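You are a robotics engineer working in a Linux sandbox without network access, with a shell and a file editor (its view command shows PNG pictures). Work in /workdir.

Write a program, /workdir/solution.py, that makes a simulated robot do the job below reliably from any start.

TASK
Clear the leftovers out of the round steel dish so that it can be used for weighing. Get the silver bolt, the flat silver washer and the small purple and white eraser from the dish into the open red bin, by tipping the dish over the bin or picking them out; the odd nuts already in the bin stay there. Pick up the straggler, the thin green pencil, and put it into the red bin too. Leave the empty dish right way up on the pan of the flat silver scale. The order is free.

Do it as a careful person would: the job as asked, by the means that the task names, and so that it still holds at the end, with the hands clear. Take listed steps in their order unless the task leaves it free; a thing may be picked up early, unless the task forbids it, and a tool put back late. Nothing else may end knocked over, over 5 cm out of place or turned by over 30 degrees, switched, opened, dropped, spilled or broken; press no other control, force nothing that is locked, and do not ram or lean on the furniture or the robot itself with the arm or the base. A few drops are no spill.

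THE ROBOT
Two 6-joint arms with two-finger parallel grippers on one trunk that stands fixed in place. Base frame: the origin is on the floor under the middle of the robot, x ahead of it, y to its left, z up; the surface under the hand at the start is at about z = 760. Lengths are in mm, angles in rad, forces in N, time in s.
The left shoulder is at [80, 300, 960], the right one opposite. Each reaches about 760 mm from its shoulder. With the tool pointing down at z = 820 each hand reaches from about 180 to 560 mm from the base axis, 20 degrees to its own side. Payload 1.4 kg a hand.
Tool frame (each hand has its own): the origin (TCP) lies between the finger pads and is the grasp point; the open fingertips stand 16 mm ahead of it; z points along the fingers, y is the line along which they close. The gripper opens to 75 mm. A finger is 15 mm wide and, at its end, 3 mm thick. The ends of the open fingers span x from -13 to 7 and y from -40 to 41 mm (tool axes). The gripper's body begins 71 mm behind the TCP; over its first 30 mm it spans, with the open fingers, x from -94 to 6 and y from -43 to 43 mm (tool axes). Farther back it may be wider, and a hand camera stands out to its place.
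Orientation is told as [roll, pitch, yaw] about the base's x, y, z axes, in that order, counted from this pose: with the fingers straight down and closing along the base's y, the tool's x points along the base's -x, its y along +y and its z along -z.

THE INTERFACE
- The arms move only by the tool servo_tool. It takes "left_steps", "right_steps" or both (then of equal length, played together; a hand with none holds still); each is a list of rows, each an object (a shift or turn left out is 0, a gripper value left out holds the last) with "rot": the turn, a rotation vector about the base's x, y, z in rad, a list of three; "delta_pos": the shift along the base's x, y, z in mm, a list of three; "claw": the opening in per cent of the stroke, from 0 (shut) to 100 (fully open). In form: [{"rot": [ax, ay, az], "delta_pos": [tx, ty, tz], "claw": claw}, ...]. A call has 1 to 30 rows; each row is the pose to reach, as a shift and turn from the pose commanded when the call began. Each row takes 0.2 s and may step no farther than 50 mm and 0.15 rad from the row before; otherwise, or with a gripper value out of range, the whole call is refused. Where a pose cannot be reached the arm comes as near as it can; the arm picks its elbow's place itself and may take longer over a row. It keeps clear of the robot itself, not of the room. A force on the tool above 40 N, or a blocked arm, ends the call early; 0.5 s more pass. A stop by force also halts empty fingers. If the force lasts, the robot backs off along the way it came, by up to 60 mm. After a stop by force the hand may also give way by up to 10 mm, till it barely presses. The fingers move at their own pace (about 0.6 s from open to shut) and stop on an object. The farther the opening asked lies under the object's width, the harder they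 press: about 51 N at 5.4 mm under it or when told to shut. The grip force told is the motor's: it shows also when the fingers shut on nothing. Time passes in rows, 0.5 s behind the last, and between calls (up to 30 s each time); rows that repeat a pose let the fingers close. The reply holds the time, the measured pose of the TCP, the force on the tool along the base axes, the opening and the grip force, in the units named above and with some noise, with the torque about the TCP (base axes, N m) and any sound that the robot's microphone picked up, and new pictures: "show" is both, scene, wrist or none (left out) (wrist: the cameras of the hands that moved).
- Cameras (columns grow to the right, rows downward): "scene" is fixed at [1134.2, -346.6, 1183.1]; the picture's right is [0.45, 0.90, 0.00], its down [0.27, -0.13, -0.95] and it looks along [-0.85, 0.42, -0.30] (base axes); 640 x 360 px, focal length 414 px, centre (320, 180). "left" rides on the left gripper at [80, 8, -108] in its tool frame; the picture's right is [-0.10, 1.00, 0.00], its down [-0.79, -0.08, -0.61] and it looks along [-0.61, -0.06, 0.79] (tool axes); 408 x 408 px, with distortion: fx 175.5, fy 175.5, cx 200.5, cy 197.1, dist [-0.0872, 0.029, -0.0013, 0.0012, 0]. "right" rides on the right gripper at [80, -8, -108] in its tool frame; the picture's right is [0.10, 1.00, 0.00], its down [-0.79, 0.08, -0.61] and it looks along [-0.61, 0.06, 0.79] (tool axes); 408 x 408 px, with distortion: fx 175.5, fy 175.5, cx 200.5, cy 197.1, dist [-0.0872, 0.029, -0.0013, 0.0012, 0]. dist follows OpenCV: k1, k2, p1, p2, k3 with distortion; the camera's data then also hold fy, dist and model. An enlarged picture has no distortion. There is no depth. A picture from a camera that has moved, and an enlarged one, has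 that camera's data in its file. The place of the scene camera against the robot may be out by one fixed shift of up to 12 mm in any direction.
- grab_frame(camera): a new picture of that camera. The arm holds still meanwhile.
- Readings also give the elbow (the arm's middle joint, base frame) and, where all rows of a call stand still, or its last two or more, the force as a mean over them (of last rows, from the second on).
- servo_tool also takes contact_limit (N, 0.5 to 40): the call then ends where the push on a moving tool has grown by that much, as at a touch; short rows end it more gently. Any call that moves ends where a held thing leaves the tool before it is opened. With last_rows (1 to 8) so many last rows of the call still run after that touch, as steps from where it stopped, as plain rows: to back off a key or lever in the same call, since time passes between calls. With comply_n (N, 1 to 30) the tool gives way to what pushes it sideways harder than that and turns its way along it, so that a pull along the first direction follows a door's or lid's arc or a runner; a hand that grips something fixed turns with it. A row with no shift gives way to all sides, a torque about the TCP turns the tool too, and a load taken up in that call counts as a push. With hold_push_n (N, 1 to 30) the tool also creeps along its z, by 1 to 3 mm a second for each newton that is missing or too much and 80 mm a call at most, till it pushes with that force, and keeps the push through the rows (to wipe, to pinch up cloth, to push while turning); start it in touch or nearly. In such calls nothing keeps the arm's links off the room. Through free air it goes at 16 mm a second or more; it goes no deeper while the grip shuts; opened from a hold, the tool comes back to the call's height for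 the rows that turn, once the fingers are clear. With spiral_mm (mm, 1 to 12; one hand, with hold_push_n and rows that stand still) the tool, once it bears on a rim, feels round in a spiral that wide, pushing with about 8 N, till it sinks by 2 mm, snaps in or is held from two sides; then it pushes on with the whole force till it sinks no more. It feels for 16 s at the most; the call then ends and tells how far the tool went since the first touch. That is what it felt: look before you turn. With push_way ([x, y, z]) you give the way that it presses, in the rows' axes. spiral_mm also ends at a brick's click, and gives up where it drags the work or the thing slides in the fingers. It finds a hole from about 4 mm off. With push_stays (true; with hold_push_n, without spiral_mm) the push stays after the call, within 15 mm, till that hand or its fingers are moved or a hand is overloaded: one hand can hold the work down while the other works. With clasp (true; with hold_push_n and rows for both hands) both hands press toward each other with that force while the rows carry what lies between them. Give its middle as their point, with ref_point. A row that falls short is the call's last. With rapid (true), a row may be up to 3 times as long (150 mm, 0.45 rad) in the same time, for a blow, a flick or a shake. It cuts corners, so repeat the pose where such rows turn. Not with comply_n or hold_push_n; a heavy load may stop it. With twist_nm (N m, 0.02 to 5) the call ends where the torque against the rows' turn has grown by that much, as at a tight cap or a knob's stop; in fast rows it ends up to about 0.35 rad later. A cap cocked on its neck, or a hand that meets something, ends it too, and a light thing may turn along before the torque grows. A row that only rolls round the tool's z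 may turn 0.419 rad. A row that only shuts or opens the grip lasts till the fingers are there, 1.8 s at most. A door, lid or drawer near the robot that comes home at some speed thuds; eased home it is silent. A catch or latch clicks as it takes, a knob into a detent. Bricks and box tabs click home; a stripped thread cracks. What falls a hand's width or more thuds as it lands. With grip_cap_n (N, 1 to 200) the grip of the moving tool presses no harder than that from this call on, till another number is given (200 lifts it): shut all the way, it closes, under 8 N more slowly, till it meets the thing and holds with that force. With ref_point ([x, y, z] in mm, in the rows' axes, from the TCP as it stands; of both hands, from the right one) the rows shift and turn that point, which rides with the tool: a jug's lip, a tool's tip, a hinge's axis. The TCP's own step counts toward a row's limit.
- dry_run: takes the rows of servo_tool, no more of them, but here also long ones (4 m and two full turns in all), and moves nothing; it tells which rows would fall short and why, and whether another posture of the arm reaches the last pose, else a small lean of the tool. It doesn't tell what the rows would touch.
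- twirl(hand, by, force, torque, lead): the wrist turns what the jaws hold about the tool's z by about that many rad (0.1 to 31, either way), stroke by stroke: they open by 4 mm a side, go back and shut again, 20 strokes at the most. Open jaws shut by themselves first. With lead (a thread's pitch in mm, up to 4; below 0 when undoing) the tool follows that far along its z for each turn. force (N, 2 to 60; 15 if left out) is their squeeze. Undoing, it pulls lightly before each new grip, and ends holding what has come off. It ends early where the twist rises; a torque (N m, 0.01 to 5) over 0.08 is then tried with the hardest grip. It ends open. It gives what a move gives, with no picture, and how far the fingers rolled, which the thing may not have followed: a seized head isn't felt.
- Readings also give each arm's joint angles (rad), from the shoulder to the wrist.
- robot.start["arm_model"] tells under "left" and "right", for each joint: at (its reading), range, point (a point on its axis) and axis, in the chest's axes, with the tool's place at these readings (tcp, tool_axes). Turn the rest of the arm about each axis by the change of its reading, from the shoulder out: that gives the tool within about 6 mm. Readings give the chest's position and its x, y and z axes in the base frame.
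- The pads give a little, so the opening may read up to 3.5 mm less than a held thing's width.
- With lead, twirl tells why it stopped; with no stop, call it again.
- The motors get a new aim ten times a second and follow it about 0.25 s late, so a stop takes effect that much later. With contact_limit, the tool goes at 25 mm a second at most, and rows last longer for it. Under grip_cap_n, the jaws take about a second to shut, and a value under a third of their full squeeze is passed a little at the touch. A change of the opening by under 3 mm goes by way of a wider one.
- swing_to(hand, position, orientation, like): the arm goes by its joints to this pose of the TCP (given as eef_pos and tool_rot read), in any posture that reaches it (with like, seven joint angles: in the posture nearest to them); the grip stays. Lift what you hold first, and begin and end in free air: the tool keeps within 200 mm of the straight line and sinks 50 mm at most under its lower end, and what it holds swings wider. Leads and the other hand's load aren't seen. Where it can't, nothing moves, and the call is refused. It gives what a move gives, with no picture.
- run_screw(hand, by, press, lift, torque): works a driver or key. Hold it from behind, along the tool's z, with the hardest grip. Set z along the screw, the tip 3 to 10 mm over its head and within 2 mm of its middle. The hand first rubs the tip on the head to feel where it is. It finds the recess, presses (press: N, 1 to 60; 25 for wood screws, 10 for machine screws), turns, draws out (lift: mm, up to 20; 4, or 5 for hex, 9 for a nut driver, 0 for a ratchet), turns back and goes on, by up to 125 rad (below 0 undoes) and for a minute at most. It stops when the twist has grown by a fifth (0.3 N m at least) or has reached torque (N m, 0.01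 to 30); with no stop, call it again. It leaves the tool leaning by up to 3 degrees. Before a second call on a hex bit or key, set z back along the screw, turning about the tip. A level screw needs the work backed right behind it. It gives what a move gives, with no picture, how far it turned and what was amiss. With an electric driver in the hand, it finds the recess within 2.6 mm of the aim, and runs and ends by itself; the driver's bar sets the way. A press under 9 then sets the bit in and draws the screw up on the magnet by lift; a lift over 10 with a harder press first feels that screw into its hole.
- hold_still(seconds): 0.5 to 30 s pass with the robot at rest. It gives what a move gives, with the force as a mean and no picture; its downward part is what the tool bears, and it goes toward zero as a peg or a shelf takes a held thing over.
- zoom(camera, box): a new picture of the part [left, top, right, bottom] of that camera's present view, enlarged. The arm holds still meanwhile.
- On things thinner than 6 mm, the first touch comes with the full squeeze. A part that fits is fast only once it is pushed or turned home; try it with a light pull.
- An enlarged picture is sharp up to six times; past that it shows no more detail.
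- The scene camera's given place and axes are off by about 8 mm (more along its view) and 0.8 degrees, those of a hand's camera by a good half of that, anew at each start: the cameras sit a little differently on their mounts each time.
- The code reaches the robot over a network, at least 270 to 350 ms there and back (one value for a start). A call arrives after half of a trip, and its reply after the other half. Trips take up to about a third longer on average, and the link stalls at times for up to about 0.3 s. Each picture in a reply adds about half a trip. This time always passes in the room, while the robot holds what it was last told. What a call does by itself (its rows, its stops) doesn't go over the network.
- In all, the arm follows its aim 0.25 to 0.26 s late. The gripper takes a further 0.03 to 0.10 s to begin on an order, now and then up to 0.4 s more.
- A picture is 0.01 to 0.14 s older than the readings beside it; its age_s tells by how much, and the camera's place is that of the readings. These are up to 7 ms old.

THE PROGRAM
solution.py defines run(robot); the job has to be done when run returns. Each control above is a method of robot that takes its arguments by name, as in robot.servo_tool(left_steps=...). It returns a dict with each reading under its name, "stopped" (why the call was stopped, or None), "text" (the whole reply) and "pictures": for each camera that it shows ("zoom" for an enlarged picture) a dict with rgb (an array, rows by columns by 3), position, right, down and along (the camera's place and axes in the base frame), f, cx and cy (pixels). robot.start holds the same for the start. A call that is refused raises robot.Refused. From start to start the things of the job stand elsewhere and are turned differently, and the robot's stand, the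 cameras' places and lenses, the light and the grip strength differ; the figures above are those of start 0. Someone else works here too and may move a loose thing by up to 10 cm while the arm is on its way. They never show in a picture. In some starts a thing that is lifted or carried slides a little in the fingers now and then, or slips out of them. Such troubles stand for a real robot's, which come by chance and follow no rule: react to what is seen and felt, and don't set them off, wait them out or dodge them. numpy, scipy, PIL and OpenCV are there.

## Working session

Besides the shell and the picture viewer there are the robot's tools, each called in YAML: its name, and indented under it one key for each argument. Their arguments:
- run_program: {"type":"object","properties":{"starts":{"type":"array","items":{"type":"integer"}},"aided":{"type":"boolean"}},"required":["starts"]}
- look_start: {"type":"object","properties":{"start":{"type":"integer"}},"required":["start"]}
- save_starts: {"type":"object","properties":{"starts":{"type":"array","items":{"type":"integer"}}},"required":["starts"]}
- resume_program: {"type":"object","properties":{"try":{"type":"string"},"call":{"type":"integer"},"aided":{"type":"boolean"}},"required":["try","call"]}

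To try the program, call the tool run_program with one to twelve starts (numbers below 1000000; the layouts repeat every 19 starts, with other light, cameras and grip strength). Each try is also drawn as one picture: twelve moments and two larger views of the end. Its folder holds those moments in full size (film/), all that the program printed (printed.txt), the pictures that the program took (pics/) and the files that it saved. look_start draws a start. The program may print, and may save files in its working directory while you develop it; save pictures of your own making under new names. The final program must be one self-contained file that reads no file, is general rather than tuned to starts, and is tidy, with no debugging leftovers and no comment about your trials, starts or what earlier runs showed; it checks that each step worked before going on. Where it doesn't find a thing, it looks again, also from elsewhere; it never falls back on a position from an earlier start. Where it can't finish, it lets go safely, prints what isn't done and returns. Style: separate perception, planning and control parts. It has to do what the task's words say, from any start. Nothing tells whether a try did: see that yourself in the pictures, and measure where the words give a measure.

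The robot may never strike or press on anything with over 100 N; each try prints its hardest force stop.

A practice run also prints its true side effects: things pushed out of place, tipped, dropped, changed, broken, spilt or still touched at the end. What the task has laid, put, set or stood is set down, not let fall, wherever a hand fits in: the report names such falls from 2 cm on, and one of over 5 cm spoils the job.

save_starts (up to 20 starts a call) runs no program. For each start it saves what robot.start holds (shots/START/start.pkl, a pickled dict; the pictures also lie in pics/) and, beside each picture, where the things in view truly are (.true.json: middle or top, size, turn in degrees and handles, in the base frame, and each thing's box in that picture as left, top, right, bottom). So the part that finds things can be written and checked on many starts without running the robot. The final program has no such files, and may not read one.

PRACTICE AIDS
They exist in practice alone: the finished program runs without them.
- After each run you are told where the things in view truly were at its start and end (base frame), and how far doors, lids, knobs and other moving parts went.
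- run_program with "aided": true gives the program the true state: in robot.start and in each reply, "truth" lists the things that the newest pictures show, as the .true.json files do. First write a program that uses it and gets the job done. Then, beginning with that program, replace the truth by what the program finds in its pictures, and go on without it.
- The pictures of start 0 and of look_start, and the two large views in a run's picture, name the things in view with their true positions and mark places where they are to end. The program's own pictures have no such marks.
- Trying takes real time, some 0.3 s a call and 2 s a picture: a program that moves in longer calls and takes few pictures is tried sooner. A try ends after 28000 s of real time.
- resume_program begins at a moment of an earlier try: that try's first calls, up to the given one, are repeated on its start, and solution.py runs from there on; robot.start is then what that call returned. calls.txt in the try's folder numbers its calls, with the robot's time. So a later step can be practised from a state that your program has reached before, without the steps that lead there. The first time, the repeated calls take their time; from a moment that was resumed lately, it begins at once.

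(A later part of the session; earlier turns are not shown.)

```bash
cd /workdir; cat src/s_job.py
```

```text
class Arms:
    """Gets the two hands about, clear of each other and of the things whose poses are known."""

    def __init__(self, link, things):
        self.hands = {side: Hand(link, side) for side in HANDS}
        self.things, self.tried_grasps, self.keep_upright = things, [], True

    def other(self, hand):
        return next(other for other in self.hands.values() if other is not hand)

    def planner(self, hand, among_arms=False):
        return Planner(hand.arm, self.things, self.other(hand).balls()[::3] if among_arms else None, self.tried_grasps)

    def carried(self, hand):
        """The balls of a hand's load, and the axis of the tool that has to stay up for it."""
        if hand.load is None:
            return None, None
        return hand.load.balls, inverse(hand.load.grip)[:3, 2] if hand.load.name == "dish" and self.keep_upright else None

    def travel(self, hand, goal, opening=None):
        """Moves through free air; where no way is found, it tries once more from higher up."""
        load, upright = self.carried(hand)
        for _ in range(2):
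            way = self.planner(hand, True).way(hand.tool, goal, max(hand.width, opening or 0), load, upright)
            if way is not None:
                hand.follow(way, opening)
                return
            self.rise(hand)
        raise Setback(f"no clear way for the {hand.side} hand")

    def rise(self, hand):
        hand.follow(self.planner(hand).way_out(hand.tool, hand.width, self.carried(hand)[0]), rows=5)

    def park(self, *hands):
        for hand in hands or self.hands.values():
            parking = self.planner(hand).parking()
            if gap(hand.tool, parking)[0] > 30:
                self.travel(hand, parking, STROKE)


# ======================================================================================
# The job
# ======================================================================================

class Lookout:
    """Keeps the poses of the standing things up to date, by taking the cameras to where they see them."""

    BENCH = ((-100, -500), (750, 720))
    GOOD = {"bin": 0.3, "dish": 0.68, "scale": 0.7, "pencil": 0.4}
    CLEAR = {"bin": 0.45, "scale": 0.8}
    DISTANCE = {"bin": 340.0, "dish": 250.0, "scale": 320.0, "pencil": 270.0}

    def __init__(self, link, arms, things):
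        self.arms, self.things = arms, things
        self.eyes = Eyes(link, arms.hands)
        self.first_view = self.eyes.view_of("scene", link.reading["pictures"]["scene"])

    def level_at(self, frame):
        """The height of what a thing at that place stands on."""
        on_scale = "scale" in self.things and np.all(np.abs(inverse(self.things["scale"]) @ frame)[:2, 3] < SCALE_SIZE[:2] / 2)
        return TABLE + SCALE_SIZE[2] * on_scale

    def levelled(self, name, frame):
        return flat_pose(*frame[:2, 3], TABLE if name in ("bin", "scale") else self.level_at(frame), yaw_of(frame))

    def survey(self):
        """Raises both hands, and finds the things roughly with the scene camera."""
        for hand in self.arms.hands.values():
            hand.slide(shifted(hand.tool, UP * max(TABLE + 245 - hand.tool[2, 3], 1)), 30)
        self.arms.park()
        views = [self.first_view, self.eyes.view("scene")]
        for name, shape in SHAPES.items():
            best = max((shape.find(view, TABLE, *self.BENCH) for view in views), key=weight)
            trace(self, "spot", name, best, views[1])
            if weight(best) > 0.8 * self.GOOD[name]:
                self.things[name] = flat_pose(*best.frame[:2, 3], TABLE, yaw_of(best.frame))

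    def plan_view(self, hand, name, frame, near=None, earlier=(), farther=0.0):
        return self.arms.planner(hand).look(
            apply(frame, KEY_POINTS[name]), self.DISTANCE[name] + farther, self.eyes.hand_camera(hand), hand.balls_in_view(),
            hand.tool if near is None else near, *self.arms.carried(hand), earlier)

    def best_viewer(self, name):
        return max(self.arms.hands.values(), key=lambda hand: self.plan_view(hand, name, self.things[name])[0])

    def view_of(self, hand, name, frame, **how):
        """Takes a hand's camera to where it sees a thing at that pose well, and gives the view."""
        self.arms.park(self.arms.other(hand))
        merit, tool = self.plan_view(hand, name, frame, **how)
        if not np.isfinite(merit):
            raise Setback(f"no view of the {name}")
        self.arms.travel(hand, tool, None if hand.load else STROKE)
        return self.eyes.view(hand.side)

    def spot(self, name, view, around, reach=130.0):
        """The sighting of a thing within reach of a pose, or None if the view does not show it clearly."""
        sighting = SHAPES[name].find(view, around[2, 3], around[:2, 3] - reach, around[:2, 3] + reach)
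        trace(self, "spot", name, sighting, view)
        if weight(sighting) >= self.GOOD[name] and np.abs(sighting.frame - around)[:2, 3].max() < reach + 40:
            return sighting
        return None

    def leads(self, hand, name):
        """Where a thing may be: where it last was, where the scene camera sees it, where a search finds it."""
        if name in self.things:
            yield self.things[name]
        if hand.load is None:
            self.arms.park(hand)
        sighting = SHAPES[name].find(self.eyes.view("scene"), TABLE, *self.BENCH)
        if weight(sighting) > 0.6 * self.GOOD[name]:
            yield sighting.frame
        for searcher in self.arms.hands.values() if hand.load is None else ():
            for place in self.arms.planner(searcher).search_places():
                sighting = self.spot(name, self.view_of(searcher, "scale", place, farther=40), place, 230)
                if sighting:
                    yield sighting.frame

    def inspect(self, hand, name, lead, near=None, earlier=()):
        """Looks at a place from up to three sides, until the thing shows well. Gives the view and the sighting, or None."""
        found, earlier = None, list(earlier)
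        for tries in range(3):
            lead = self.levelled(name, lead)
            view = self.view_of(hand, name, lead, near=near, earlier=earlier)
            sighting = self.spot(name, view, shifted(lead, UP * self.eyes.sag(hand)))
            earlier.append(view.camera.place)
            if sighting:
                if sighting.weight > self.CLEAR.get(name, np.inf):
                    self.eyes.learn_pose(hand, sighting, lead[2, 3])
                    trace(self, "tilt", hand.side, np.degrees(hand.arm.tilt), self.eyes.sag(hand))
                found, lead = (view, sighting), sighting.frame
                self.things[name] = lead
            if (sighting and sighting.seen > 0.7) or (found is None and tries == 1):
                break
        return found

    def locate(self, hand, name, **how):
        """Finds a thing with a hand's camera. Gives the view and the sighting."""
        for lead in self.leads(hand, name):
            found = self.inspect(hand, name, lead, **how)
            if found:
                return found
        raise Setback(f"the {name} was not found")

    def track(self, hand, name):
        """Corrects the pose of a thing that lies under the hand, and gives the shift."""
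        view, before = self.eyes.view(hand.side), self.things[name]
        sighting, close = self.spot(name, view, before), SHAPES[name].near(view, before)
        trace(self, "spot", name, close, view)
        if weight(close) > max(0.9 * self.GOOD[name], weight(sighting) - 0.1):
            sighting = close
        if sighting is None:
            raise Setback(f"the {name} is not under the hand")
        yaw = 0.0 if name == "dish" else wrap(2 * (yaw_of(sighting.frame) - yaw_of(before))) / 2
        now = self.things[name] = flat_pose(*sighting.frame[:3, 3], yaw_of(before) + yaw)
        if np.linalg.norm((now - before)[:2, 3]) > 40 or abs(yaw) > 0.2:
            raise Setback(f"the {name} has moved")
        return now @ inverse(before)

    def confirm(self, hand, name):
        """Looks past the load at the bin or the scale, and tells whether it shows where it is thought to be."""
        view, before = self.eyes.view(hand.side), self.things[name]
        sighting = SHAPES[name].near(view, before)
        trace(self, "spot", name, sighting, view)
        if sighting is None or sighting.support < self.GOOD[name] or sighting.seen < 0.3:
            return False
        distance, angle = gap(sighting.frame, before)
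        trace(self, "confirm", name, distance, angle)
        if distance > 35 or angle > 0.15:
            return False
        if sighting.weight > self.CLEAR[name] and sighting.seen > 0.65:
            self.things[name] = sighting.frame
        return True

    def check_load(self, hand):
        """Makes sure that the load is still held, and takes note of how the dish hangs."""
        load = hand.load
        trace(self, "hold", load.name, hand.width)
        if hand.lost_load:
            raise Setback(f"the {load.name} slipped out")
        if load.name == "dish":
            grip, support = SHAPES["dish"].fit_held(self.eyes.view(hand.side, False), load.grip)
            trace(self, "held", support, load.grip, grip)
            if support > 0.6:
                load.grip = grip

    def dish_contents(self, hand):
        """The points where something shows on the floor of the standing dish."""
        view, sighting = self.locate(hand, "dish")
        contents = SHAPES["dish"].contents(view, sighting.seeming(view))
        trace(self, "contents", len(contents))
        return apply(inverse(view.misread(-sighting.tilt[:2])), contents)

    def shows_in_bin(self, hand, name):
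        """Whether the pencil's green or the eraser's purple shows in the bin, seen from up to three sides."""
        earlier = []
        for _ in range(3):
            view, sighting = self.locate(hand, "bin", earlier=earlier)
            count = SHAPES["bin"].shows_inside(view, sighting.seeming(view), view.green > 0.085 if name == "pencil" else view.purple)
            trace(self, "in bin", name, count)
            if count >= 15:
                return True
            earlier.append(view.camera.place)
        return False


class Handler:
    """Picks things up, sets them down, and tips the dish."""

    HIGHEST_TOUCH = {"dish": 15.0, "pencil": 28.0}

    def __init__(self, arms, lookout, things):
        self.arms, self.lookout, self.things = arms, lookout, things

    def pick(self, hand, name, tool, grip):
        """Comes down on a grasp in stages, aims anew at each, then grips the thing and lifts it."""
        self.arms.tried_grasps.append(tool)
        self.arms.travel(hand, hover_over(tool, Planner.HOVERS[0]), OPENINGS[name])
        for height in Planner.HOVERS:
            for _ in range(3):
                hand.settle(hover_over(tool, height), 4.0)
                before, tool = tool, self.lookout.track(hand, name) @ tool
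                if gap(before, tool)[0] < height / 6:
                    break
        if name == "pencil":
            hand.slide(hover_over(tool, 22), 12)
            hand.settle(shifted(tool, UP * 18))
        else:
            hand.settle(hover_over(tool, 34), 3.0)
            hand.slide(hover_over(tool, 8), 8)
        met = hand.touch_down(tool)
        trace(self, "down", name, tool)
        hand.ease()
        if met is None or met > self.HIGHEST_TOUCH[name]:
            raise Setback(f"the fingers did not come down beside the {name}")
        hand.set_opening(0)
        trace(self, "shut", name, hand.width)
        if not GRIP_WIDTHS[name][0] < hand.width < GRIP_WIDTHS[name][1]:
            raise Setback(f"the fingers missed the {name}")
        if name == "pencil":
            grip = self.pencil_grip(hand)
        hand.load, hand.bearing = Load(name, grip, self.things.pop(name), hand.tool), True
        hand.slide(shifted(tool, UP * LIFT), 12)
        self.lookout.check_load(hand)

    def pencil_grip(self, hand):
        """How the pencil lies between the fingers that have just shut on it."""
        tips, pencil = apply(hand.tool, [(0, 0, FINGERTIP)])[0], self.things["pencil"]
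        sighting = self.lookout.spot("pencil", self.lookout.eyes.view(hand.side), shifted(pencil, UP * (tips[2] - pencil[2, 3])))
        across = hand.tool[:3, 1]
        along = unit(np.cross(across, UP))
        middle = tips + along * np.clip(((sighting.frame if sighting else pencil)[:3, 3] - tips) @ along, -50, 50)
        return inverse(pose(middle, np.column_stack([along, across, np.cross(along, across)]))) @ hand.tool

    def set_down(self, hand, frames_now, ground=None):
        """Sets the load down at one of the poses that frames_now gives; ground names the thing to set it on."""
        def plan(near=None):
            merit, tool = self.arms.planner(hand).place(hand.load.name, hand.load.grip, frames_now(), near)
            trace(self, "place", merit)
            if not np.isfinite(merit):
                raise Setback(f"the {hand.side} hand cannot set the {hand.load.name} down there")
            return tool

        tool = plan()
        for _ in range(4):
            self.arms.travel(hand, shifted(tool, UP * 45))
            self.lookout.check_load(hand)
            if ground and not self.lookout.confirm(hand, ground):
                self.lookout.locate(hand, ground)
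                ground = None
            tool = plan(tool)
            distance, angle = gap(hand.tool, shifted(tool, UP * 45))
            if distance < 40 and angle < 0.35:
                break
        else:
            raise Setback(f"the place for the {hand.load.name} keeps changing")
        hand.slide(shifted(tool, UP * 25))
        hand.settle(shifted(tool, UP * 25), 3.0)
        self.let_down(hand, tool)
        hand.slide(hover_over(hand.tool, 55), 12)

    def let_down(self, hand, tool, opening=None, deepest=40.0):
        """Lowers the load until it stands, and lets go of it."""
        met = hand.touch_down(tool, deepest)
        trace(self, "met", met)
        if met is None:
            raise Setback(f"the {hand.load.name} met no ground")
        name, frame = hand.load.name, hand.tool @ inverse(hand.load.grip)
        self.things[name] = self.lookout.levelled(name, frame)
        hand.release(opening or OPENINGS[name])

    def lay_in_bin(self, hand):
        """Lowers the held pencil to the bottom of the bin and leaves it there."""
        def plan():
            merit, low, over = self.arms.planner(hand).pencil_into_bin(hand.load.grip)
            trace(self, "into bin", merit)
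            if low is None:
                raise Setback("the hand does not fit into the bin")
            return low, over

        for _ in range(2):
            self.lookout.locate(hand, "bin", near=plan()[1])
            low, over = plan()
            self.arms.travel(hand, over)
            hand.settle(over)
            before = self.things["bin"]
            if self.lookout.confirm(hand, "bin"):
                low = self.things["bin"] @ inverse(before) @ low
                break
        self.lookout.check_load(hand)
        hand.follow(blend(over, shifted(low, UP * 28), 12), rows=6)
        self.let_down(hand, low, 22.0)
        hand.follow(blend(hand.tool, over, 12), rows=7)

    def pour(self, hand):
        """Tips the held dish over the bin until it hangs past upright, and rights it again."""
        located = False
        for _ in range(5):
            grip, bin_frame = hand.load.grip, self.things["bin"]
            merit, path = self.arms.planner(hand).pour(grip)
            trace(self, "pour", merit)
            if path is None:
                raise Setback("no way to tip the dish over the bin")
            self.arms.travel(hand, path[0])
            hand.settle(path[0], 4.0)
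            self.lookout.check_load(hand)
            if not self.lookout.confirm(hand, "bin") and not located:
                located = self.lookout.locate(hand, "bin")
            elif gap(grip, hand.load.grip)[1] < 0.12 and gap(bin_frame, self.things["bin"])[0] < 15:
                break
        else:
            raise Setback("the dish does not come to rest over the bin")
        hand.follow(path, rows=8)
        hand.follow(path[-1:].repeat(4, axis=0))
        trace(self, "poured")
        hand.follow(path[::-2], rows=12)
        self.lookout.check_load(hand)

    def put_back(self, hand):
        """Sets the load down where it came from, if need be just as it was taken."""
        load = hand.load
        frames = all_round(load.origin[:3, 3]) if load.name == "dish" else load.origin[None]
        if np.isfinite(self.arms.planner(hand).place(load.name, load.grip, frames)[0]):
            self.set_down(hand, lambda: frames)
            return
        self.arms.travel(hand, shifted(load.taken_at, UP * LIFT))
        hand.slide(shifted(load.taken_at, UP * 30))
        self.let_down(hand, shifted(load.taken_at, UP * 15), deepest=60.0)
        self.arms.rise(hand)

    def make_safe(self, hand):
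        """Leaves the hand empty and in free air."""
        if hand.lost_load:
            self.things[hand.load.name] = self.lookout.levelled(hand.load.name, hand.tool @ inverse(hand.load.grip))
            hand.load = None
        if hand.load is None and hand.width < 20:
            hand.release(OPENINGS["dish"])
        if hand.tool[2, 3] < TABLE + 140:
            self.arms.rise(hand)
        if hand.load is not None:
            self.put_back(hand)

    def let_go(self):
        """The last resort: lowers what a hand still holds straight down until it stands."""
        for hand in self.arms.hands.values():
            if hand.load is not None and not hand.lost_load:
                self.let_down(hand, hand.tool, deepest=hand.tool[2, 3] - TABLE + 20)
                self.arms.rise(hand)


class Job:
    """Works through the goals; after a setback it makes the hands safe and goes on from what it sees."""

    MOST_SETBACKS = 8
    EASY, FAIR = -1.2, -1.5
    MOST_OFF_PAN, MOST_SPECKS = 25.0, 200

    def __init__(self, robot):
        self.link, self.things = Link(robot), {}
        self.arms = Arms(self.link, self.things)
        self.lookout = Lookout(self.link, self.arms, self.things)
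        self.handler = Handler(self.arms, self.lookout, self.things)
        self.left = self.arms.hands["left"]
        self.emptied = self.placed = self.pencil_laid = self.pencil_seen = self.upset = False
        self.free_spot, self.pours, self.placings = None, 0, 0

    def pan(self):
        return apply(self.things["scale"], SCALE_PAN[None])[0]

    def in_bin(self, frame):
        return np.all(np.abs(inverse(self.things["bin"]) @ frame)[:2, 3] < BIN_SIZE[:2] / 2)

    # ---- taking things ----

    def plan_grasp(self, hand, name, spot, for_bin=False):
        """Looks at a thing, and plans the grasp for what is to be done with it."""
        if name == "dish":
            contents = self.lookout.dish_contents(hand)
        else:
            contents = ()
            self.lookout.locate(hand, name)
        plan = self.arms.planner(hand).grasp(name, spot, for_bin, contents)
        trace(self, "plan", hand.side, name, plan[0])
        return plan

    def take(self, hand, name, plan):
        _, tool, grip = plan
        if tool is None:
            raise Setback(f"the {name} is out of the {hand.side} hand's reach")
        if name == "dish" and self.lookout.level_at(self.things[name]) == TABLE:
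            self.free_spot = self.things[name][:3, 3]
        self.placed &= name != "dish"
        self.handler.pick(hand, name, tool, grip)

    def take_for(self, name, spot_now):
        """Whichever hand can best set a thing down at a spot takes it; gives that hand."""
        hand = max(self.arms.hands.values(), key=lambda hand: self.arms.planner(hand).grasp(name, spot_now())[0])
        self.lookout.locate(hand, "scale")
        self.take(hand, name, self.plan_grasp(hand, name, spot_now()))
        return hand

    def bring_closer(self, name):
        """Moves a thing to where the dish has stood; only the left hand reaches the bin, and it reaches there too."""
        self.handler.set_down(self.take_for(name, lambda: self.free_spot), lambda: all_round(self.free_spot))

    def is_far(self, name):
        return self.free_spot is not None and np.linalg.norm((self.things[name][:3, 3] - self.free_spot)[:2]) > 60

    # ---- the pencil ----

    def move_pencil(self, only_if_easy=False):
        """A pencil that lies awkwardly waits until the dish has made room for laying it closer."""
        self.lookout.locate(self.left, "bin")
        plan = self.plan_grasp(self.left, "pencil", None, True)
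        if self.in_bin(self.things["pencil"]):
            self.pencil_seen = True
        elif plan[0] >= self.EASY or not only_if_easy:
            if plan[0] < self.FAIR and self.placed and self.is_far("pencil"):
                self.bring_closer("pencil")
                plan = self.plan_grasp(self.left, "pencil", None, True)
            self.take(self.left, "pencil", plan)
            self.handler.lay_in_bin(self.left)
            self.pencil_laid = True

    def settle_pencil(self):
        """Does what is left to do with the pencil, and checks that it shows in the bin."""
        if not self.pencil_laid:
            self.move_pencil()
        self.pencil_laid = False
        if not (self.pencil_seen or self.lookout.shows_in_bin(self.left, "pencil")):
            raise Setback("the pencil does not show in the bin")

    # ---- the dish ----

    def empty_dish(self):
        self.lookout.locate(self.left, "bin")
        if "scale" not in self.things or not self.lookout.inspect(self.left, "scale", self.things["scale"]):
            self.lookout.locate(self.arms.hands["right"], "scale")
        self.arms.keep_upright = True
        plan = self.plan_grasp(self.left, "dish", self.pan(), True)
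        if plan[1] is None and self.is_far("dish"):
            self.bring_closer("dish")
            plan = self.plan_grasp(self.left, "dish", self.pan(), True)
        self.take(self.left, "dish", plan)
        self.handler.pour(self.left)
        self.emptied, self.arms.keep_upright, self.pours = True, False, self.pours + 1

    def move_dish(self):
        """The hand that has poured goes on to the scale; if that is too far, the other one takes over on the table."""
        if not self.emptied:
            self.empty_dish()
            if self.arms.planner(self.left).place("dish", self.left.load.grip, all_round(self.pan()))[0] < self.FAIR:
                self.handler.set_down(self.left, lambda: all_round(self.free_spot))
        if not self.placed:
            hand = self.left if self.left.load else self.take_for("dish", self.pan)
            self.handler.set_down(hand, lambda: all_round(self.pan()), "scale")
            self.placed, self.placings = True, self.placings + 1

    def settle_dish(self):
        """Does what is left to do with the dish, and checks that it stands on the pan with nothing in it."""
        self.move_dish()
        hand = self.lookout.best_viewer("scale")
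        view, _ = self.lookout.locate(hand, "scale")
        sighting = self.lookout.spot("dish", view, pose(self.pan()))
        contents = self.lookout.dish_contents(hand)
        off_pan = np.linalg.norm(((sighting.frame if sighting else self.things["dish"])[:3, 3] - self.pan())[:2])
        trace(self, "off pan", off_pan)
        if off_pan > self.MOST_OFF_PAN + 8 * (self.placings > 1):
            self.placed = False
            raise Setback("the dish is not on the middle of the pan")
        if len(contents) > self.MOST_SPECKS:
            self.emptied = self.pours > 2
            raise Setback("something still shows in the dish")

    # ---- the whole ----

    def check_bin(self):
        if not self.lookout.shows_in_bin(self.left, "eraser"):
            print("not done: the eraser does not show in the bin")

    def attempt(self, goal, *arguments):
        """Tries for a goal until it is reached or has failed too often; tells whether it was reached."""
        for _ in range(self.MOST_SETBACKS):
            try:
                for hand in self.arms.hands.values() if self.upset else ():
                    self.handler.make_safe(hand)
                self.upset = False
                goal(*arguments)
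                return True
            except Setback as setback:
                print(f"setback: {setback}")
                trace(self, "SETBACK", setback)
                self.upset = True
        return False

    def do(self):
        self.attempt(self.lookout.survey)
        self.attempt(self.move_pencil, True)
        self.attempt(self.move_dish)
        if not self.attempt(self.settle_pencil):
            print("not done: the pencil is not in the bin")
        if not self.attempt(self.settle_dish):
            print("not done: the dish is not empty" if self.placed else "not done: the dish is not on the scale")
        self.attempt(self.check_bin)
        if not self.attempt(self.arms.park):
            self.upset = False
            self.attempt(self.handler.let_go)


def run(robot):
    Job(robot).do()
```

```bash
cd /workdir; cat src/d_view.py src/f_eyes.py
```

```text
# ======================================================================================
# Perception
# ======================================================================================

class Camera:
    """A pinhole camera with lens distortion; frame has x right, y down and z along the view."""

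    def __init__(self, frame, focal, centre, size, distortion=None):
        self.frame, self.focal, self.centre, self.size, self.distortion = frame, focal, centre, size, distortion

    @classmethod
    def of(cls, picture):
        axes = Rotation.from_matrix(np.column_stack([picture[k] for k in ("right", "down", "along")])).as_matrix()
        return cls(pose(picture["position"], axes), np.array([picture["f"], picture.get("fy", picture["f"])]),
                   np.array([picture["cx"], picture["cy"]]) - 0.5, np.array(picture["rgb"].shape[1::-1]), picture.get("dist"))

    def at(self, frame):
        return Camera(frame, self.focal, self.centre, self.size, self.distortion)

    @property
    def place(self):
        return self.frame[:3, 3]

    def bend(self, flat):
        if self.distortion is None:
            return flat
        k1, k2, p1, p2, k3 = self.distortion
        x, y = flat[..., 0], flat[..., 1]
        r2 = np.minimum(x * x + y * y, 6.0)
        gain = 1 + r2 * (k1 + r2 * (k2 + r2 * k3))
        return np.stack([x * gain + 2 * p1 * x * y + p2 * (r2 + 2 * x * x), y * gain + p1 * (r2 + 2 * y * y) + 2 * p2 * x * y], -1)

    def project(self, points):
        """Pixels of points; those behind the camera land far outside the picture."""
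        local = (points - self.place) @ self.frame[:3, :3]
        pixels = self.bend(local[..., :2] / np.maximum(local[..., 2:], 1.0)) * self.focal + self.centre
        return np.where(local[..., 2:] > 1.0, np.clip(pixels, -9000, 9000), -9000.0)

    def rays(self, pixels):
        bent = (np.asarray(pixels, float) - self.centre) / self.focal
        flat = bent.copy()
        for _ in range(10):
            flat += bent - self.bend(flat)
        return unit(np.concatenate([flat, np.ones_like(flat[..., :1])], axis=-1) @ self.frame[:3, :3].T)

    def on_level(self, pixels, height):
        """Where the pixels' rays meet a level plane."""
        rays = self.rays(pixels)
        return self.place + rays * ((height - self.place[2]) / np.minimum(rays[..., 2:], -0.02))

    def sees(self, pixels, border=0):
        return np.all((pixels >= border) & (pixels <= self.size - 1 - border), axis=-1)


def sample(image, pixels):
    """The image's values at pixels of any shape; 0 outside."""
    flat = np.asarray(pixels, np.float32).reshape(-1, 2)
    padded = np.pad(flat, ((0, -len(flat) % 1024), (0, 0))).reshape(-1, 1024, 2)
    values = cv2.remap(image, padded, None, cv2.INTER_LINEAR)
    return values.reshape((-1,) + image.shape[2:])[:len(flat)].reshape(np.shape(pixels)[:-1] + image.shape[2:])


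def free_mask(camera, solid_balls):
    """1 at the pixels where none of the balls is in the way, else 0."""
    hidden = np.zeros(camera.size[::-1], np.uint8)
    around = heading(np.arange(10) * np.pi / 5) @ camera.frame[:3, :3].T
    for *centre, radius in solid_balls:
        if (centre - camera.place) @ camera.frame[:3, 2] > radius + 8:
            outline = camera.project(centre + (radius + 3) * around)
            cv2.fillConvexPoly(hidden, cv2.convexHull(outline.astype(np.int32)), 1)
    return 1.0 - cv2.dilate(hidden, np.ones((5, 5), np.uint8)).astype(np.float32)


def doubled(vectors):
    """Plane vectors with their angles doubled, so that opposite ones become the same."""
    x, y = vectors[..., 0], vectors[..., 1]
    return np.stack([x * x - y * y, 2 * x * y], axis=-1)


def edge_directions(image, contrast):
    """The doubled normals of the image's edges; they are 1 long where an edge is clear."""
    slope = np.dstack([cv2.Sobel(image, cv2.CV_32F, 1, 0), cv2.Sobel(image, cv2.CV_32F, 0, 1)]) / 8
    return doubled(slope) / (np.sum(slope ** 2, axis=-1, keepdims=True) + contrast ** 2)


class View:
    """A picture with its camera, its colours made neutral and the robot's own parts masked out.

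    doubts tell by how much the camera's tilt and height, and so the things' sizes, may be off; tool is the hand that carries it.
    """

    def __init__(self, picture, camera, robot_balls, doubts, tool=None):
        self.camera, self.tool = camera, tool
        self.pivot = camera.place if tool is None else tool[:3, 3]
        self.tilt_doubt, self.height_doubt, self.size_doubt = doubts
        self.free = free_mask(camera, robot_balls)
        rgb = cv2.GaussianBlur(picture["rgb"].astype(np.float32), (0, 0), 0.7)
        top, low = rgb.max(axis=2), rgb.min(axis=2)
        plain = (top > 70) & (top < 245) & (top - low < 0.25 * top)
        if plain.sum() > 500:
            rgb *= 1 / np.median(rgb[plain] / rgb[plain].mean(axis=1, keepdims=True), axis=0)
        r, g, b = np.moveaxis(rgb, -1, 0)
        self.rgb, self.grey = rgb, np.log(rgb.mean(axis=2) + 30)
        self.red = np.clip(((r - np.maximum(g, b)) / (r + 12) - 0.12) / 0.2, 0, 1) * (g - b < 0.3 * (r - b))
        self.red = self.red.astype(np.float32)
        self.green, self.tint = (g - np.maximum(r, b)) / (g + 15), (g - (r + b) / 2) / (g + 15)
        self.purple = ((np.minimum(b - g, 2.5 * (r - g)) / (b + 15) > 0.2) & (b > r)).astype(np.float32)
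        self.edges = edge_directions(self.grey, 0.02) * self.free[..., None]
        self.fields = {}

    def open_at(self, pixels):
        return sample(self.free, pixels) > 0.99

    def values(self, image, points):
        """The image's values at those of the points that are in sight."""
        pixels = self.camera.project(points)
        return sample(image, pixels)[self.open_at(pixels)]

    def edge_field(self, blur):
        """The edge directions, smoothed, less those of their wider surroundings."""
        if blur not in self.fields:
            self.fields[blur] = cv2.GaussianBlur(self.edges, (0, 0), blur) - 0.7 * cv2.GaussianBlur(self.edges, (0, 0), 3 * blur + 3)
        return self.fields[blur]

    def edge_map(self, height, low, high, cell):
        """The edge directions on a level plane, seen from above."""
        x, y = np.meshgrid(np.arange(low[0], high[0], cell), np.arange(low[1], high[1], cell))
        pixels = self.camera.project(np.stack([x, y, np.full_like(x, height)], axis=-1))
        usable = cv2.erode(self.open_at(pixels).astype(np.uint8), np.ones((5, 5), np.uint8))
        return edge_directions(cv2.GaussianBlur(sample(self.grey, pixels), (0, 0), 0.6), 0.025) * usable[..., None]

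    def misread(self, tilt):
        """The shift of a thing's seeming pose when the camera is tilted against its reading (about x and y)."""
        spin = turn(tilt @ np.eye(3)[:2])
        return pose(self.pivot - spin @ self.pivot, spin)


class Outline:
    """Points on a thing's edges, with the edges' directions, in the thing's frame."""

    def __init__(self, lines, step):
        pieces = [(a + share * (b - a), unit(b - a), number)
                  for number, line in enumerate(lines) for a, b in zip(np.array(line[:-1], float), np.array(line[1:], float))
                  for count in [max(1, round(np.linalg.norm(b - a) / step))] for share in (np.arange(count) + 0.5) / count]
        self.points, self.along, self.line = (np.array(part) for part in zip(*pieces))

    def seen_by(self, camera, frame, which=slice(None)):
        """The points' pixels and the edges' normals there."""
        pixels = camera.project(apply(frame, self.points[which]))
        along = unit(camera.project(apply(frame, self.points[which] + self.along[which])) - pixels)
        return pixels, np.stack([along[..., 1], -along[..., 0]], axis=-1)


def loop(points):
    return np.vstack([points, points[:1]])


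def falling_edges(image, pixels, normals, reach):
    """How far along each normal the image falls off best, and how clearly (0 to 1)."""
    steps = np.arange(-reach - 1.0, reach + 1.01, 0.5)
    along = normals[:, ::-1] * (1, -1)
    spots = pixels[:, None, None] + steps[:, None, None] * normals[:, None, None] + np.arange(-2, 3)[:, None] * along[:, None, None]
    profile = sample(image, spots).mean(axis=2)
    slope, steps = np.maximum(profile[:, :-4] - profile[:, 4:], 0) / 2, steps[2:-2]
    peak = np.pad((slope[:, 1:-1] >= slope[:, :-2]) & (slope[:, 1:-1] >= slope[:, 2:]), ((0, 0), (1, 1)))
    clarity = peak * slope / (slope + 0.1)
    best = np.argmax(clarity * np.exp(-0.5 * (steps / reach) ** 2), axis=1)
    return steps[best], clarity[np.arange(len(best)), best]


class Eyes:
    """Turns the robot's pictures into views, and learns how far the hands and their cameras are from their readings."""

    SCENE_DOUBTS, FIRST_DOUBTS, LATER_DOUBTS = (0.014, 10.0, 0.025), (0.055, 12.0, 0.06), (0.035, 9.0, 0.05)

    def __init__(self, link, hands):
        self.link, self.hands = link, hands
        self.mount_errors, self.sags, self.given = {side: [] for side in HANDS}, {}, {}
        for side, hand in hands.items():
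            picture = link.reading["pictures"][side]
            camera = Camera.of(picture)
            self.given[side] = camera.at(inverse(hand.reading) @ camera.frame)
            self.learn_mount(hand, picture)

    def learn_mount(self, hand, picture):
        error = mount_error(picture, hand.reading) if hand.width > STROKE - 1 else None
        if error is not None:
            self.mount_errors[hand.side].append(error)

    def mount_shift(self, hand):
        return np.median(self.mount_errors[hand.side] or [np.zeros(3)], axis=0)

    def learn_pose(self, hand, sighting, level):
        """Corrects the hand's tilt and height by a clear sighting of a thing that stands on a known level."""
        share = 0.5 if hand.side in self.sags else 0.9
        hand.arm.tilt = hand.arm.tilt + share * sighting.tilt @ hand.arm.swung(hand.tool)
        self.sags[hand.side] = (1 - share) * self.sag(hand) + share * (sighting.frame[2, 3] - level)

    def sag(self, hand):
        """How much lower than it reads a hand truly is; things seem that much higher to it."""
        return self.sags.get(hand.side, 0.0)

    def hand_camera(self, hand):
        """A hand's camera in its tool frame."""
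        return self.given[hand.side].at(shifted(self.given[hand.side].frame, self.mount_shift(hand)))

    def view_of(self, name, picture, with_load=True):
        hand, camera = self.hands.get(name), Camera.of(picture)
        solids = [other.balls() for other in self.hands.values() if other is not hand]
        if hand is None:
            return View(picture, camera, np.vstack(solids), self.SCENE_DOUBTS)
        solids.append(moved_balls(hand.tool, hand.balls_in_view(with_load)))
        camera = camera.at(hand.tool @ shifted(inverse(hand.reading) @ camera.frame, self.mount_shift(hand)))
        return View(picture, camera, np.vstack(solids), self.LATER_DOUBTS if name in self.sags else self.FIRST_DOUBTS, hand.tool)

    def view(self, name, with_load=True):
        """A new view from the camera of that name."""
        picture = self.link.call("grab_frame", camera=name)["pictures"][name]
        if name in self.hands:
            self.learn_mount(self.hands[name], picture)
        return self.view_of(name, picture, with_load)
```

```bash
cd /workdir; cat src/e_shapes.py
```

```text
class Sighting:
    """A thing found in one view.

    frame is its level pose as the arm's readings would place it, tilt the turn by which the
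    camera truly differs from its reading, support how much of the outline in view the picture
    bears out, and seen how much of the outline is in view.
    """

    def __init__(self, frame, support, seen, tilt=(0.0, 0.0)):
        self.frame, self.support, self.seen, self.tilt = frame, support, seen, -np.append(tilt, 0)

    @property
    def weight(self):
        return self.support * min(1.0, self.seen / 0.7)

    def seeming(self, view):
        """The pose at which the thing shows to the view's camera."""
        return view.misread(-self.tilt[:2]) @ self.frame


def weight(sighting):
    return sighting.weight if sighting else 0.0


def line_through(points):
    """The middle and the direction of the straight line that fits the points best."""
    middle = points.mean(axis=0)
    return middle, np.linalg.svd(points - middle, full_matrices=False)[2][0]


def nudged(frame, numbers):
    """A pose shifted by the first three numbers and turned about the vertical by the fourth."""
    return pose(frame[:3, 3] + numbers[..., :3], about(UP, numbers[..., 3]) @ frame[:3, :3])


class Shape:
    """How one kind of thing shows in a view. A kind gives rough guesses and fits a pose near each."""

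    def find(self, view, height, low, high):
        """The best sighting of the thing standing at that height between two corners, or None."""
        guesses = list(self.guesses(view, height, np.asarray(low, float), np.asarray(high, float)))
        return self.near(view, max(guesses, key=lambda guess: weight(self.fit(view, guess)))) if guesses else None

    def near(self, view, guess):
        """The best sighting of the thing at or close to a pose, or None."""
        return max((self.fit(view, shifted(guess, by)) for by in np.vstack([np.zeros(3), ring(14, 0, 5)])), key=weight)


class SteelShape(Shape):
    """A thing that mirrors its surroundings. Poses are sampled to find the one that lies best on the edges."""

    CELL, CLEAR = 3.0, 0.45

    def showing(self, view, frame):
        """Which points of the outline the thing itself does not hide."""
        return np.arange(len(self.outline.points))

    def search(self, view, place, spread, oddness=lambda numbers: 0):
        """The numbers, about spread from 0 and not too odd, for which place(numbers) fits best; the support; the share seen."""
        random, which = np.random.default_rng(0), self.showing(view, place(np.zeros(6)))
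        draws = random.normal(size=(4000, 6))
        for blur, keep, jitter, step in ((3.5, 150, 0.25, 3), (2.5, 60, 0.12, 2), (1.5, 30, 0.06, 2), (1.0, 15, 0.03, 1), (1.0, 1, 0, 1)):
            pixels, normals = self.outline.seen_by(view.camera, place(draws * spread), which[::step])
            scores = np.sum(sample(view.edge_field(blur), pixels) * doubled(normals), axis=-1).mean(axis=-1)
            scores -= 0.002 * (np.sum(draws ** 2, axis=1) + oddness(draws * spread))
            best = np.argsort(-scores)[:keep]
            draws = np.vstack([draws[best], np.repeat(draws[best], 1200 // keep, axis=0) + jitter * random.normal(size=(1200, 6))])
        numbers, seen = draws[0] * spread, view.open_at(pixels[best[0]]).mean()
        return numbers, scores[best[0]] / self.CLEAR / max(seen, 0.3) * self.likeness(view, place(numbers)), seen

    def fit(self, view, guess):
        """Samples shifts, distances, turns and camera tilts; whatever the tilt, the top stays near the guess's line of sight."""
        def level_pose(numbers):
            sight = apply(inverse(view.misread(numbers[..., 4:])), [view.camera.place, guess[:3, 3] + UP * self.HEIGHT])
            top = sight[..., 1, :] + numbers[..., 2:3] * (sight[..., 1, :] - sight[..., 0, :])
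            return pose(top - UP * self.HEIGHT + numbers[..., :3] * (1, 1, 0), about(UP, numbers[..., 3]) @ guess[:3, :3])

        numbers, support, seen = self.search(
            view, lambda numbers: view.misread(numbers[..., 4:]) @ level_pose(numbers),
            np.array([9, 9, view.size_doubt, self.YAW_DOUBT, view.tilt_doubt, view.tilt_doubt]),
            lambda numbers: ((level_pose(numbers)[..., 2, 3] - guess[2, 3]) / view.height_doubt) ** 2)
        frame = level_pose(numbers)
        steepness = unit(view.camera.place - frame[:3, 3] - UP * self.HEIGHT)[2]
        return Sighting(frame, support * np.clip(steepness / 0.2, 0, 1), seen, numbers[4:])

    def votes(self, edges, frame):
        """How well the thing's top edge, turned and scaled by frame, fits the edge map at each cell."""
        points, along = self.top.points @ frame[:2].T / self.CELL, unit(self.top.along @ frame[:2].T)
        half = int(np.abs(points).max()) + 4
        kernel = np.zeros((2 * half + 1, 2 * half + 1, 2), np.float32)
        cells = np.round(points).astype(int) + half
        np.add.at(kernel, (cells[:, 1], cells[:, 0]), -doubled(along) / len(points))
        return sum(cv2.filter2D(part, -1, weights, borderType=cv2.BORDER_CONSTANT)
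                   for part, weights in zip(cv2.split(edges), cv2.split(cv2.GaussianBlur(kernel, (0, 0), 0.9))))

    def peaks(self, votes, low, count):
        """The x, y and layer of the strongest separate peaks in a stack of vote maps."""
        best = votes.max(axis=0)
        rows, columns = np.nonzero((best == ndimage.maximum_filter(best, 5)) & (best > 0.08))
        order = np.argsort(-best[rows, columns])[:count]
        return [(*(low + self.CELL * np.array([columns[i], rows[i]])), votes[:, rows[i], columns[i]].argmax()) for i in order]


def colourless_share(view, points):
    """The share of the visible points where the picture has hardly any colour and is not black."""
    colours = view.values(view.rgb, points)
    if len(colours) == 0:
        return 0.0
    return np.mean((np.ptp(colours, axis=1) < 0.25 * colours.max(axis=1)) & (colours.max(axis=1) > 35))


class DishShape(SteelShape):
    HEIGHT, YAW_DOUBT = DISH_HEIGHT, 0.0
    top = Outline([loop(ring(DISH_RADIUS, DISH_HEIGHT - 1, 144))], 20)
    outline = Outline([loop(ring(DISH_RADIUS, DISH_HEIGHT - 1, 72)), loop(ring(62, 9, 40)), loop(ring(63, 9, 40))], 20)

    def sight_lines(self, view, frame, points):
        """The ways from points of the dish to the camera, and how far from its axis they pass the rim's level."""
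        to_eye = apply(inverse(frame), view.camera.place[None])[0] - points
        at_rim = points + to_eye * ((DISH_HEIGHT - points[..., 2:]) / np.maximum(to_eye[..., 2:], 1.0))
        return to_eye, np.hypot(at_rim[..., 0], at_rim[..., 1])

    def showing(self, view, frame):
        """The rim, the floor's edge where it shows inside the rim, and the wall's foot where it shows outside."""
        points, line = self.outline.points, self.outline.line
        to_eye, radius = self.sight_lines(view, frame, points)
        facing = np.sum(to_eye * (unit(points * (1, 1, 0)) - UP * np.tan(DISH_FLARE)), axis=1) > 0
        return np.flatnonzero((line == 0) | ((line == 1) & (radius < DISH_RADIUS - 5)) | ((line == 2) & facing & (radius > DISH_RADIUS + 5)))

    def likeness(self, view, frame):
        inside = np.vstack([ring(radius, DISH_HEIGHT, 16) for radius in (30, 50, 65)])
        return np.clip(colourless_share(view, apply(frame, inside)) / 0.65, 0, 1)

    def guesses(self, view, height, low, high):
        edges = view.edge_map(height + DISH_HEIGHT, low - 90, high + 90, self.CELL)
        votes = np.array([self.votes(edges, np.eye(3) * size) for size in np.exp(view.size_doubt * np.linspace(-2, 2, 7))])
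        return [flat_pose(x, y, height, 0) for x, y, _ in self.peaks(votes, low - 90, 7)]

    def fit_held(self, view, grip):
        """How the dish hangs in the fingers, where it may have slid and swung, and how well the picture bears that out."""
        def fit_near(start):
            def held(numbers):
                return pose(numbers[..., :3], turn(numbers[..., 3:])) @ inverse(start)

            numbers, support, seen = self.search(view, lambda numbers: view.tool @ held(numbers), np.array([4, 2, 4, 0.05, 0.08, 0.05]))
            return inverse(held(numbers)), support * min(1.0, seen / 0.6)

        at_tip = pose((0, 0, FINGERTIP))
        fits = [fit_near(shifted(grip, -slide * DISH_WALL) @ at_tip @ pose(axes=turn((0, swing, 0))) @ inverse(at_tip))
                for slide in (0, 9) for swing in (0, -0.2, 0.2, -0.4, 0.4)]
        return fit_near(max(fits, key=lambda fit: fit[1] - 0.15 * gap(fit[0], grip)[1])[0])

    def contents(self, view, frame):
        """The points, in the base frame, where something shows on the dish's floor."""
        floor = np.stack([*np.meshgrid(*[np.arange(-64.0, 65)] * 2), np.full((129, 129), DISH_FLOOR)], axis=-1)
        pixels = view.camera.project(apply(frame, floor))
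        usable = view.open_at(pixels) & (self.sight_lines(view, frame, floor)[1] < DISH_RADIUS - 10) & (np.hypot(*floor.T[:2]) < 52)
        grey = sample(view.grey, pixels)
        detail = np.abs(cv2.GaussianBlur(grey, (0, 0), 1.0) - cv2.GaussianBlur(grey, (0, 0), 2.5))
        return apply(frame, floor[usable & ((detail > 0.03) | (sample(view.purple, pixels) > 0.5))])


class ScaleShape(SteelShape):
    HEIGHT, YAW_DOUBT = SCALE_SIZE[2], 0.05
    EDGE = loop(np.vstack([(SCALE_SIZE / (2, 2, 1) - (19, 19, 1)) * (x, y, 1) + 19 * heading((k + np.linspace(0, 1, 5)) * np.pi / 2)
                           for k, (x, y) in enumerate(((1, 1), (-1, 1), (-1, -1), (1, -1)))]))
    DISPLAY = loop(np.array([(-30, -99, 18), (30, -99, 18), (30, -75, 18), (-30, -75, 18)]))
    BUTTON = loop(ring(9, 20, 10) + (55, -87, 0))
    top = Outline([EDGE], 3)
    outline = Outline([EDGE, DISPLAY, BUTTON], 7)

    def likeness(self, view, frame):
        """The face is plain grey, with a greenish display at its front."""
        face = view.values(view.tint, apply(frame, np.column_stack(grid(np.linspace(-70, 70, 6), np.linspace(-65, 95, 7), (18,)))))
        display = view.values(view.tint, apply(frame, np.column_stack(grid(np.linspace(-25, 25, 8), (-94, -87, -80), (18,)))))
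        if len(face) < 8:
            return 0.0
        marked = 0.8 if len(display) < 12 else np.clip(0.4 + (display.mean() - np.median(face)) / 0.04, 0.4, 1)
        return np.clip(np.mean(np.abs(face) < 0.05) / 0.85, 0, 1) ** 2 * marked

    def guesses(self, view, height, low, high):
        edges = view.edge_map(height + SCALE_SIZE[2], low - 140, high + 140, self.CELL)
        layers = list(itertools.product(np.radians(np.arange(0, 180, 4)), np.exp(view.size_doubt * np.linspace(-1.5, 1.5, 4))))
        votes = np.array([self.votes(edges, about(UP, yaw) * size) for yaw, size in layers])
        return [flat_pose(x, y, height, layers[layer][0] + flip) for x, y, layer in self.peaks(votes, low - 140, 5) for flip in (0, np.pi)]


class BinShape(Shape):
    """The bin is fitted by the outline of the red patch that it makes."""

    corners = np.array([(x * (BIN_SIZE[0] / 2 - BIN_TAPER * (1 - z)), y * (BIN_SIZE[1] / 2 - BIN_TAPER * (1 - z)), z * BIN_SIZE[2])
                        for x, y, z in itertools.product((-1, 1), (-1, 1), (0, 1))])
    lip = corners[[0, 4]] + (corners[[1, 5]] - corners[[0, 4]]) * BIN_FRONT / BIN_SIZE[2]
    outline = Outline([corners[[0, 1, 3, 7, 5, 4, 6, 2, 0, 4]], corners[[2, 3]], corners[[6, 7]], lip], 8)
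    FACES = np.array([np.vstack([corners[[4, 0]], lip]), corners[[0, 1, 3, 2]], corners[[4, 5, 7, 6]],
                      corners[[2, 3, 7, 6]], corners[[0, 2, 6, 4]]])
    LABEL = np.array([[(-55, -116, 28), (55, -116, 28), (55, -116, 55), (-55, -116, 55)]], float)

    def cover(self, camera, frame, faces, shrink=1):
        """The mask of the pixels that the faces fill, in a picture shrunk by that much."""
        mask = np.zeros(camera.size[::-1] // shrink, np.uint8)
        share = np.arange(4)[:, None] / 4
        rims = (faces[:, :, None] * (1 - share) + np.roll(faces, -1, axis=1)[:, :, None] * share).reshape(len(faces), -1, 3)
        for rim in camera.project(apply(frame, rims)):
            rim = rim[rim[:, 0] > -9000]
            if len(rim) > 2:
                cv2.fillPoly(mask, [np.round((rim + 0.5) / shrink * 4 - 2).astype(np.int32)], 1, shift=2)
        return mask

    def red_patch(self, view):
        """The large red patches and the mask of usable pixels, both at half size."""
        free = cv2.resize(view.free, None, fx=0.5, fy=0.5, interpolation=cv2.INTER_AREA) > 0.99
        red = cv2.resize(view.red, None, fx=0.5, fy=0.5, interpolation=cv2.INTER_AREA) > 0.5
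        labels, count = ndimage.label(ndimage.binary_dilation(red, iterations=2))
        sizes = np.bincount(labels[red], minlength=count + 1)
        return red & free & (sizes[labels] >= max(0.15 * sizes.max(), 60)), free

    def overlap(self, view, frame, red, free):
        """How well the red patch and the bin at that pose cover each other, from 0 to 1."""
        cover = self.cover(view.camera, frame, self.FACES, 2)
        if apply(inverse(frame), view.camera.place[None])[0, 1] < -BIN_SIZE[1] / 2:
            cover &= 1 - self.cover(view.camera, frame, self.LABEL, 2)
        cover = (cover > 0) & free
        return (cover & red).sum() / max((cover | red).sum(), 1)

    def shows_inside(self, view, frame, mask):
        """How many pixels of a mask lie within the bin's opening."""
        return int(np.sum((mask > 0.5) & (view.free > 0) & (self.cover(view.camera, frame, self.corners[None, [1, 3, 7, 5]]) > 0)))

    def guesses(self, view, height, low, high):
        red, free = self.red_patch(view)
        if red.sum() < 150:
            return []
        middle = view.camera.on_level(2 * np.argwhere(red).mean(axis=0)[::-1], height + 60)
        found = []
        for yaw in np.radians(np.arange(0, 360, 30)):
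            state = np.array([middle[0], middle[1], yaw])
            score = self.overlap(view, flat_pose(*state[:2], height, yaw), red, free)
            for size in (32, 16, 8, 4):
                for _ in range(4):
                    trials = state + np.vstack([np.eye(3), -np.eye(3)]) * (size, size, size / 130)
                    scores = [self.overlap(view, flat_pose(x, y, height, angle), red, free) for x, y, angle in trials]
                    if max(scores) <= score:
                        break
                    state, score = trials[np.argmax(scores)], max(scores)
            found.append((score, state))
        found.sort(key=lambda entry: -entry[0])
        frames = [flat_pose(x, y, height, yaw) for _, (x, y, yaw) in found[:4]]
        return frames + [frames[0] @ flat_pose(0, 0, 0, np.pi)]

    def match(self, view, frame, reach):
        """The points on the bin's contour, where the picture shows them, their normals, clarity and share."""
        pixels, normals = self.outline.seen_by(view.camera, frame)
        cover = self.cover(view.camera, frame, self.FACES).astype(np.float32)
        inward = sample(cover, pixels + 3 * normals) - sample(cover, pixels - 3 * normals)
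        contour, normals = np.abs(inward) > 0.7, -normals * np.sign(inward)[:, None]
        which = np.flatnonzero(contour & view.open_at(pixels + (reach + 1) * normals) & view.open_at(pixels - (reach + 1) * normals))
        if len(which) < 12:
            return None
        offset, clarity = falling_edges(view.red, pixels[which], normals[which], reach)
        seen = len(which) / (contour.sum() + np.sum(~view.camera.sees(pixels, 3)) / 2)
        return which, pixels[which] + offset[:, None] * normals[which], normals[which], clarity, seen

    def fit(self, view, guess):
        """Draws the contour from a guess onto the nearest edges of the red."""
        def place(numbers):
            return view.misread(numbers[..., 4:]) @ nudged(guess, numbers)

        doubt = np.array([40, 40, view.height_doubt, 0.3, view.tilt_doubt, view.tilt_doubt])
        numbers, probes = np.zeros(6), np.vstack([np.zeros(6), np.diag(doubt * 1e-3)])
        for reach in (9, 6, 6, 4, 3, 2, 2):
            matched = self.match(view, place(numbers), reach)
            if matched is None:
                return None
            which, found, normals, clarity, seen = matched
            for _ in range(3):
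                misses = np.sum((view.camera.project(apply(place(numbers + probes), self.outline.points[which])) - found) * normals, -1)
                slopes = (misses[1:] - misses[0]).T * 1e3
                weights = clarity ** 2 / (1 + (misses[0] / max(0.8, reach / 3)) ** 2) * min(1, 40 / len(which)) / max(0.6, reach / 5) ** 2
                normal = slopes.T @ (weights[:, None] * slopes) + np.eye(6)
                numbers = numbers - doubt * np.linalg.solve(normal, slopes.T @ (weights * misses[0]) + numbers / doubt)
        support = np.mean(np.minimum(clarity / 0.6, 1) * np.exp(-0.5 * misses[0] ** 2)) - 0.004 * np.sum((numbers / doubt) ** 2)
        likeness = np.clip(self.overlap(view, place(numbers), *self.red_patch(view)) / 0.95, 0, 1) ** 3
        return Sighting(nudged(guess, numbers), support * likeness, seen, numbers[4:])


class PencilShape(Shape):
    """The pencil shows as a thin green line with a wooden point at one end, a ferrule at the other."""

    GREEN_LENGTH, GREEN_OFFSET = 128.0, 5.0

    def guesses(self, view, height, low, high):
        labels, _ = ndimage.label((view.green > 0.085) & (view.free > 0), np.ones((3, 3)))
        for number in np.flatnonzero(np.bincount(labels.ravel())[1:] >= 20) + 1:
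            points = view.camera.on_level(np.argwhere(labels == number)[:, ::-1], height + PENCIL_RADIUS)
            middle, along = line_through(points)
            if np.all(middle[:2] > low - 60) and np.all(middle[:2] < high + 60):
                yield flat_pose(*middle[:2], height, np.arctan2(along[1], along[0]))

    def strip(self, view, middle, along, steps):
        """The greenness across the line at each step along it, and where the line is in view."""
        spine = middle + steps[:, None] * along
        pixels = view.camera.project(spine)
        run = unit(view.camera.project(spine + along) - pixels)
        depth = np.maximum((spine - view.camera.place) @ view.camera.frame[:3, 2], 30)
        across = run[:, ::-1] * (1, -1) * np.maximum(view.camera.focal[0] * PENCIL_RADIUS / depth, 1.5)[:, None]
        spots = pixels[:, None] + np.linspace(-4, 4, 17)[:, None] * across[:, None]
        return spots, sample(view.green, spots), view.open_at(pixels)

    def fit(self, view, guess):
        middle, along, height = guess[:3, 3] + UP * PENCIL_RADIUS, guess[:3, 0], guess[2, 3]
        steps = np.arange(-180.0, 181.0, 2.0)
        for _ in range(3):
            spots, green, in_view = self.strip(view, middle, along, steps)
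            core, flanks = green[:, 6:11].max(axis=1), np.maximum(green[:, :2].mean(axis=1), green[:, -2:].mean(axis=1))
            thin = in_view & (core > 0.07) & (core > flanks + 0.06)
            if thin.sum() < 8:
                return None
            thin &= core > 0.4 * np.median(core[thin])
            runs, _ = ndimage.label(ndimage.binary_closing(thin, np.ones(21)))
            thin &= runs == np.bincount(runs[thin]).argmax()
            if thin.sum() < 8:
                return None
            weights = np.maximum(green[thin, 3:14] - 0.4 * core[thin, None], 0)
            centres = np.sum(spots[thin, 3:14] * weights[..., None], axis=1) / weights.sum(axis=1)[:, None]
            points = view.camera.on_level(centres, height + PENCIL_RADIUS)
            middle, along = line_through(points)
        first, last = np.sort((points - middle) @ along)[[0, -1]] + (-1, 1)
        beyond = view.camera.project(middle + np.array([first - np.arange(3, 11, 2), last + np.arange(3, 11, 2)])[..., None] * along)
        ends = view.open_at(beyond).all(axis=1)
        colours = sample(view.rgb, beyond).mean(axis=1)
        wooden = (colours[:, 0] - colours[:, 2]) / (colours[:, 0] + 15)
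        length, doubt = last - first, 0.2 if view.tool is None else 0.35
        if ends.all():
            centre, point_ahead = (first + last) / 2, wooden[1] > wooden[0]
            support = np.exp(-0.5 * (np.log(length / self.GREEN_LENGTH) / doubt) ** 2)
        else:
            centre = first + self.GREEN_LENGTH / 2 if ends[0] else last - self.GREEN_LENGTH / 2 if ends[1] else 0.0
            point_ahead = wooden[0] < 0.15 if ends[0] else wooden[1] > 0.15
            support = np.exp(-0.5 * (np.log(max(length / self.GREEN_LENGTH, 1)) / doubt) ** 2) * min(1.0, length / 50)
        middle = middle + centre * along
        along = along if point_ahead else -along
        x, y, _ = middle - self.GREEN_OFFSET * along
        evenness = np.clip(2.6 * thin.sum() / (np.ptp(steps[thin]) + 2), 0, 1)
        return Sighting(flat_pose(x, y, height, np.arctan2(along[1], along[0])), support * evenness, (0.3, 0.5, 1.0)[ends.sum()])


SHAPES = {"bin": BinShape(), "dish": DishShape(), "scale": ScaleShape(), "pencil": PencilShape()}


def find_fingertips(picture, expected):
    """The pixels of the two open fingertips near the expected ones, or None if they don't stand out."""
    rows, columns = np.mgrid[-20:41, -30:31] / 2.0
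    bright = cv2.resize(np.log(picture["rgb"].max(axis=2).astype(np.float32) + 10), None, fx=2, fy=2, interpolation=cv2.INTER_CUBIC)
    tips = []
    for outward, (column, row) in zip((-1, 1), np.round(2 * expected).astype(int)):
        wedge = (rows > 0) & (outward * columns > -1 - 0.15 * rows) & (outward * columns < 1 + 0.6 * rows)
        window = np.minimum(bright[row - 70:row + 91, column - 80:column + 81], np.float32(np.log(140)))
        scores = cv2.matchTemplate(window, cv2.GaussianBlur(1 - wedge.astype(np.float32), (0, 0), 1.5), cv2.TM_CCOEFF_NORMED)
        _, best, _, (right, down) = cv2.minMaxLoc(scores)
        if best < 0.85:
            return None
        tips.append((np.array([column + right - 50, row + down - 50]) - 0.5) / 2)
    return np.array(tips)


def mount_error(picture, tool):
    """How far a hand camera truly sits from its given place (tool axes), told by the open fingertips."""
    camera = Camera.of(picture)
    camera = camera.at(inverse(tool) @ camera.frame)
    tips = np.array([(8.0, side * (STROKE / 2 + 1.5), FINGERTIP - 2) for side in (-1, 1)])
    pixels = find_fingertips(picture, camera.project(tips))
    if pixels is None:
        return None
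    across = np.array([np.eye(3) - np.outer(ray, ray) for ray in camera.rays(pixels)])
    error = np.linalg.solve(across.sum(axis=0), np.einsum("nij,nj->i", across, tips - camera.place))
    return error if np.linalg.norm(error) < 25 else None
```

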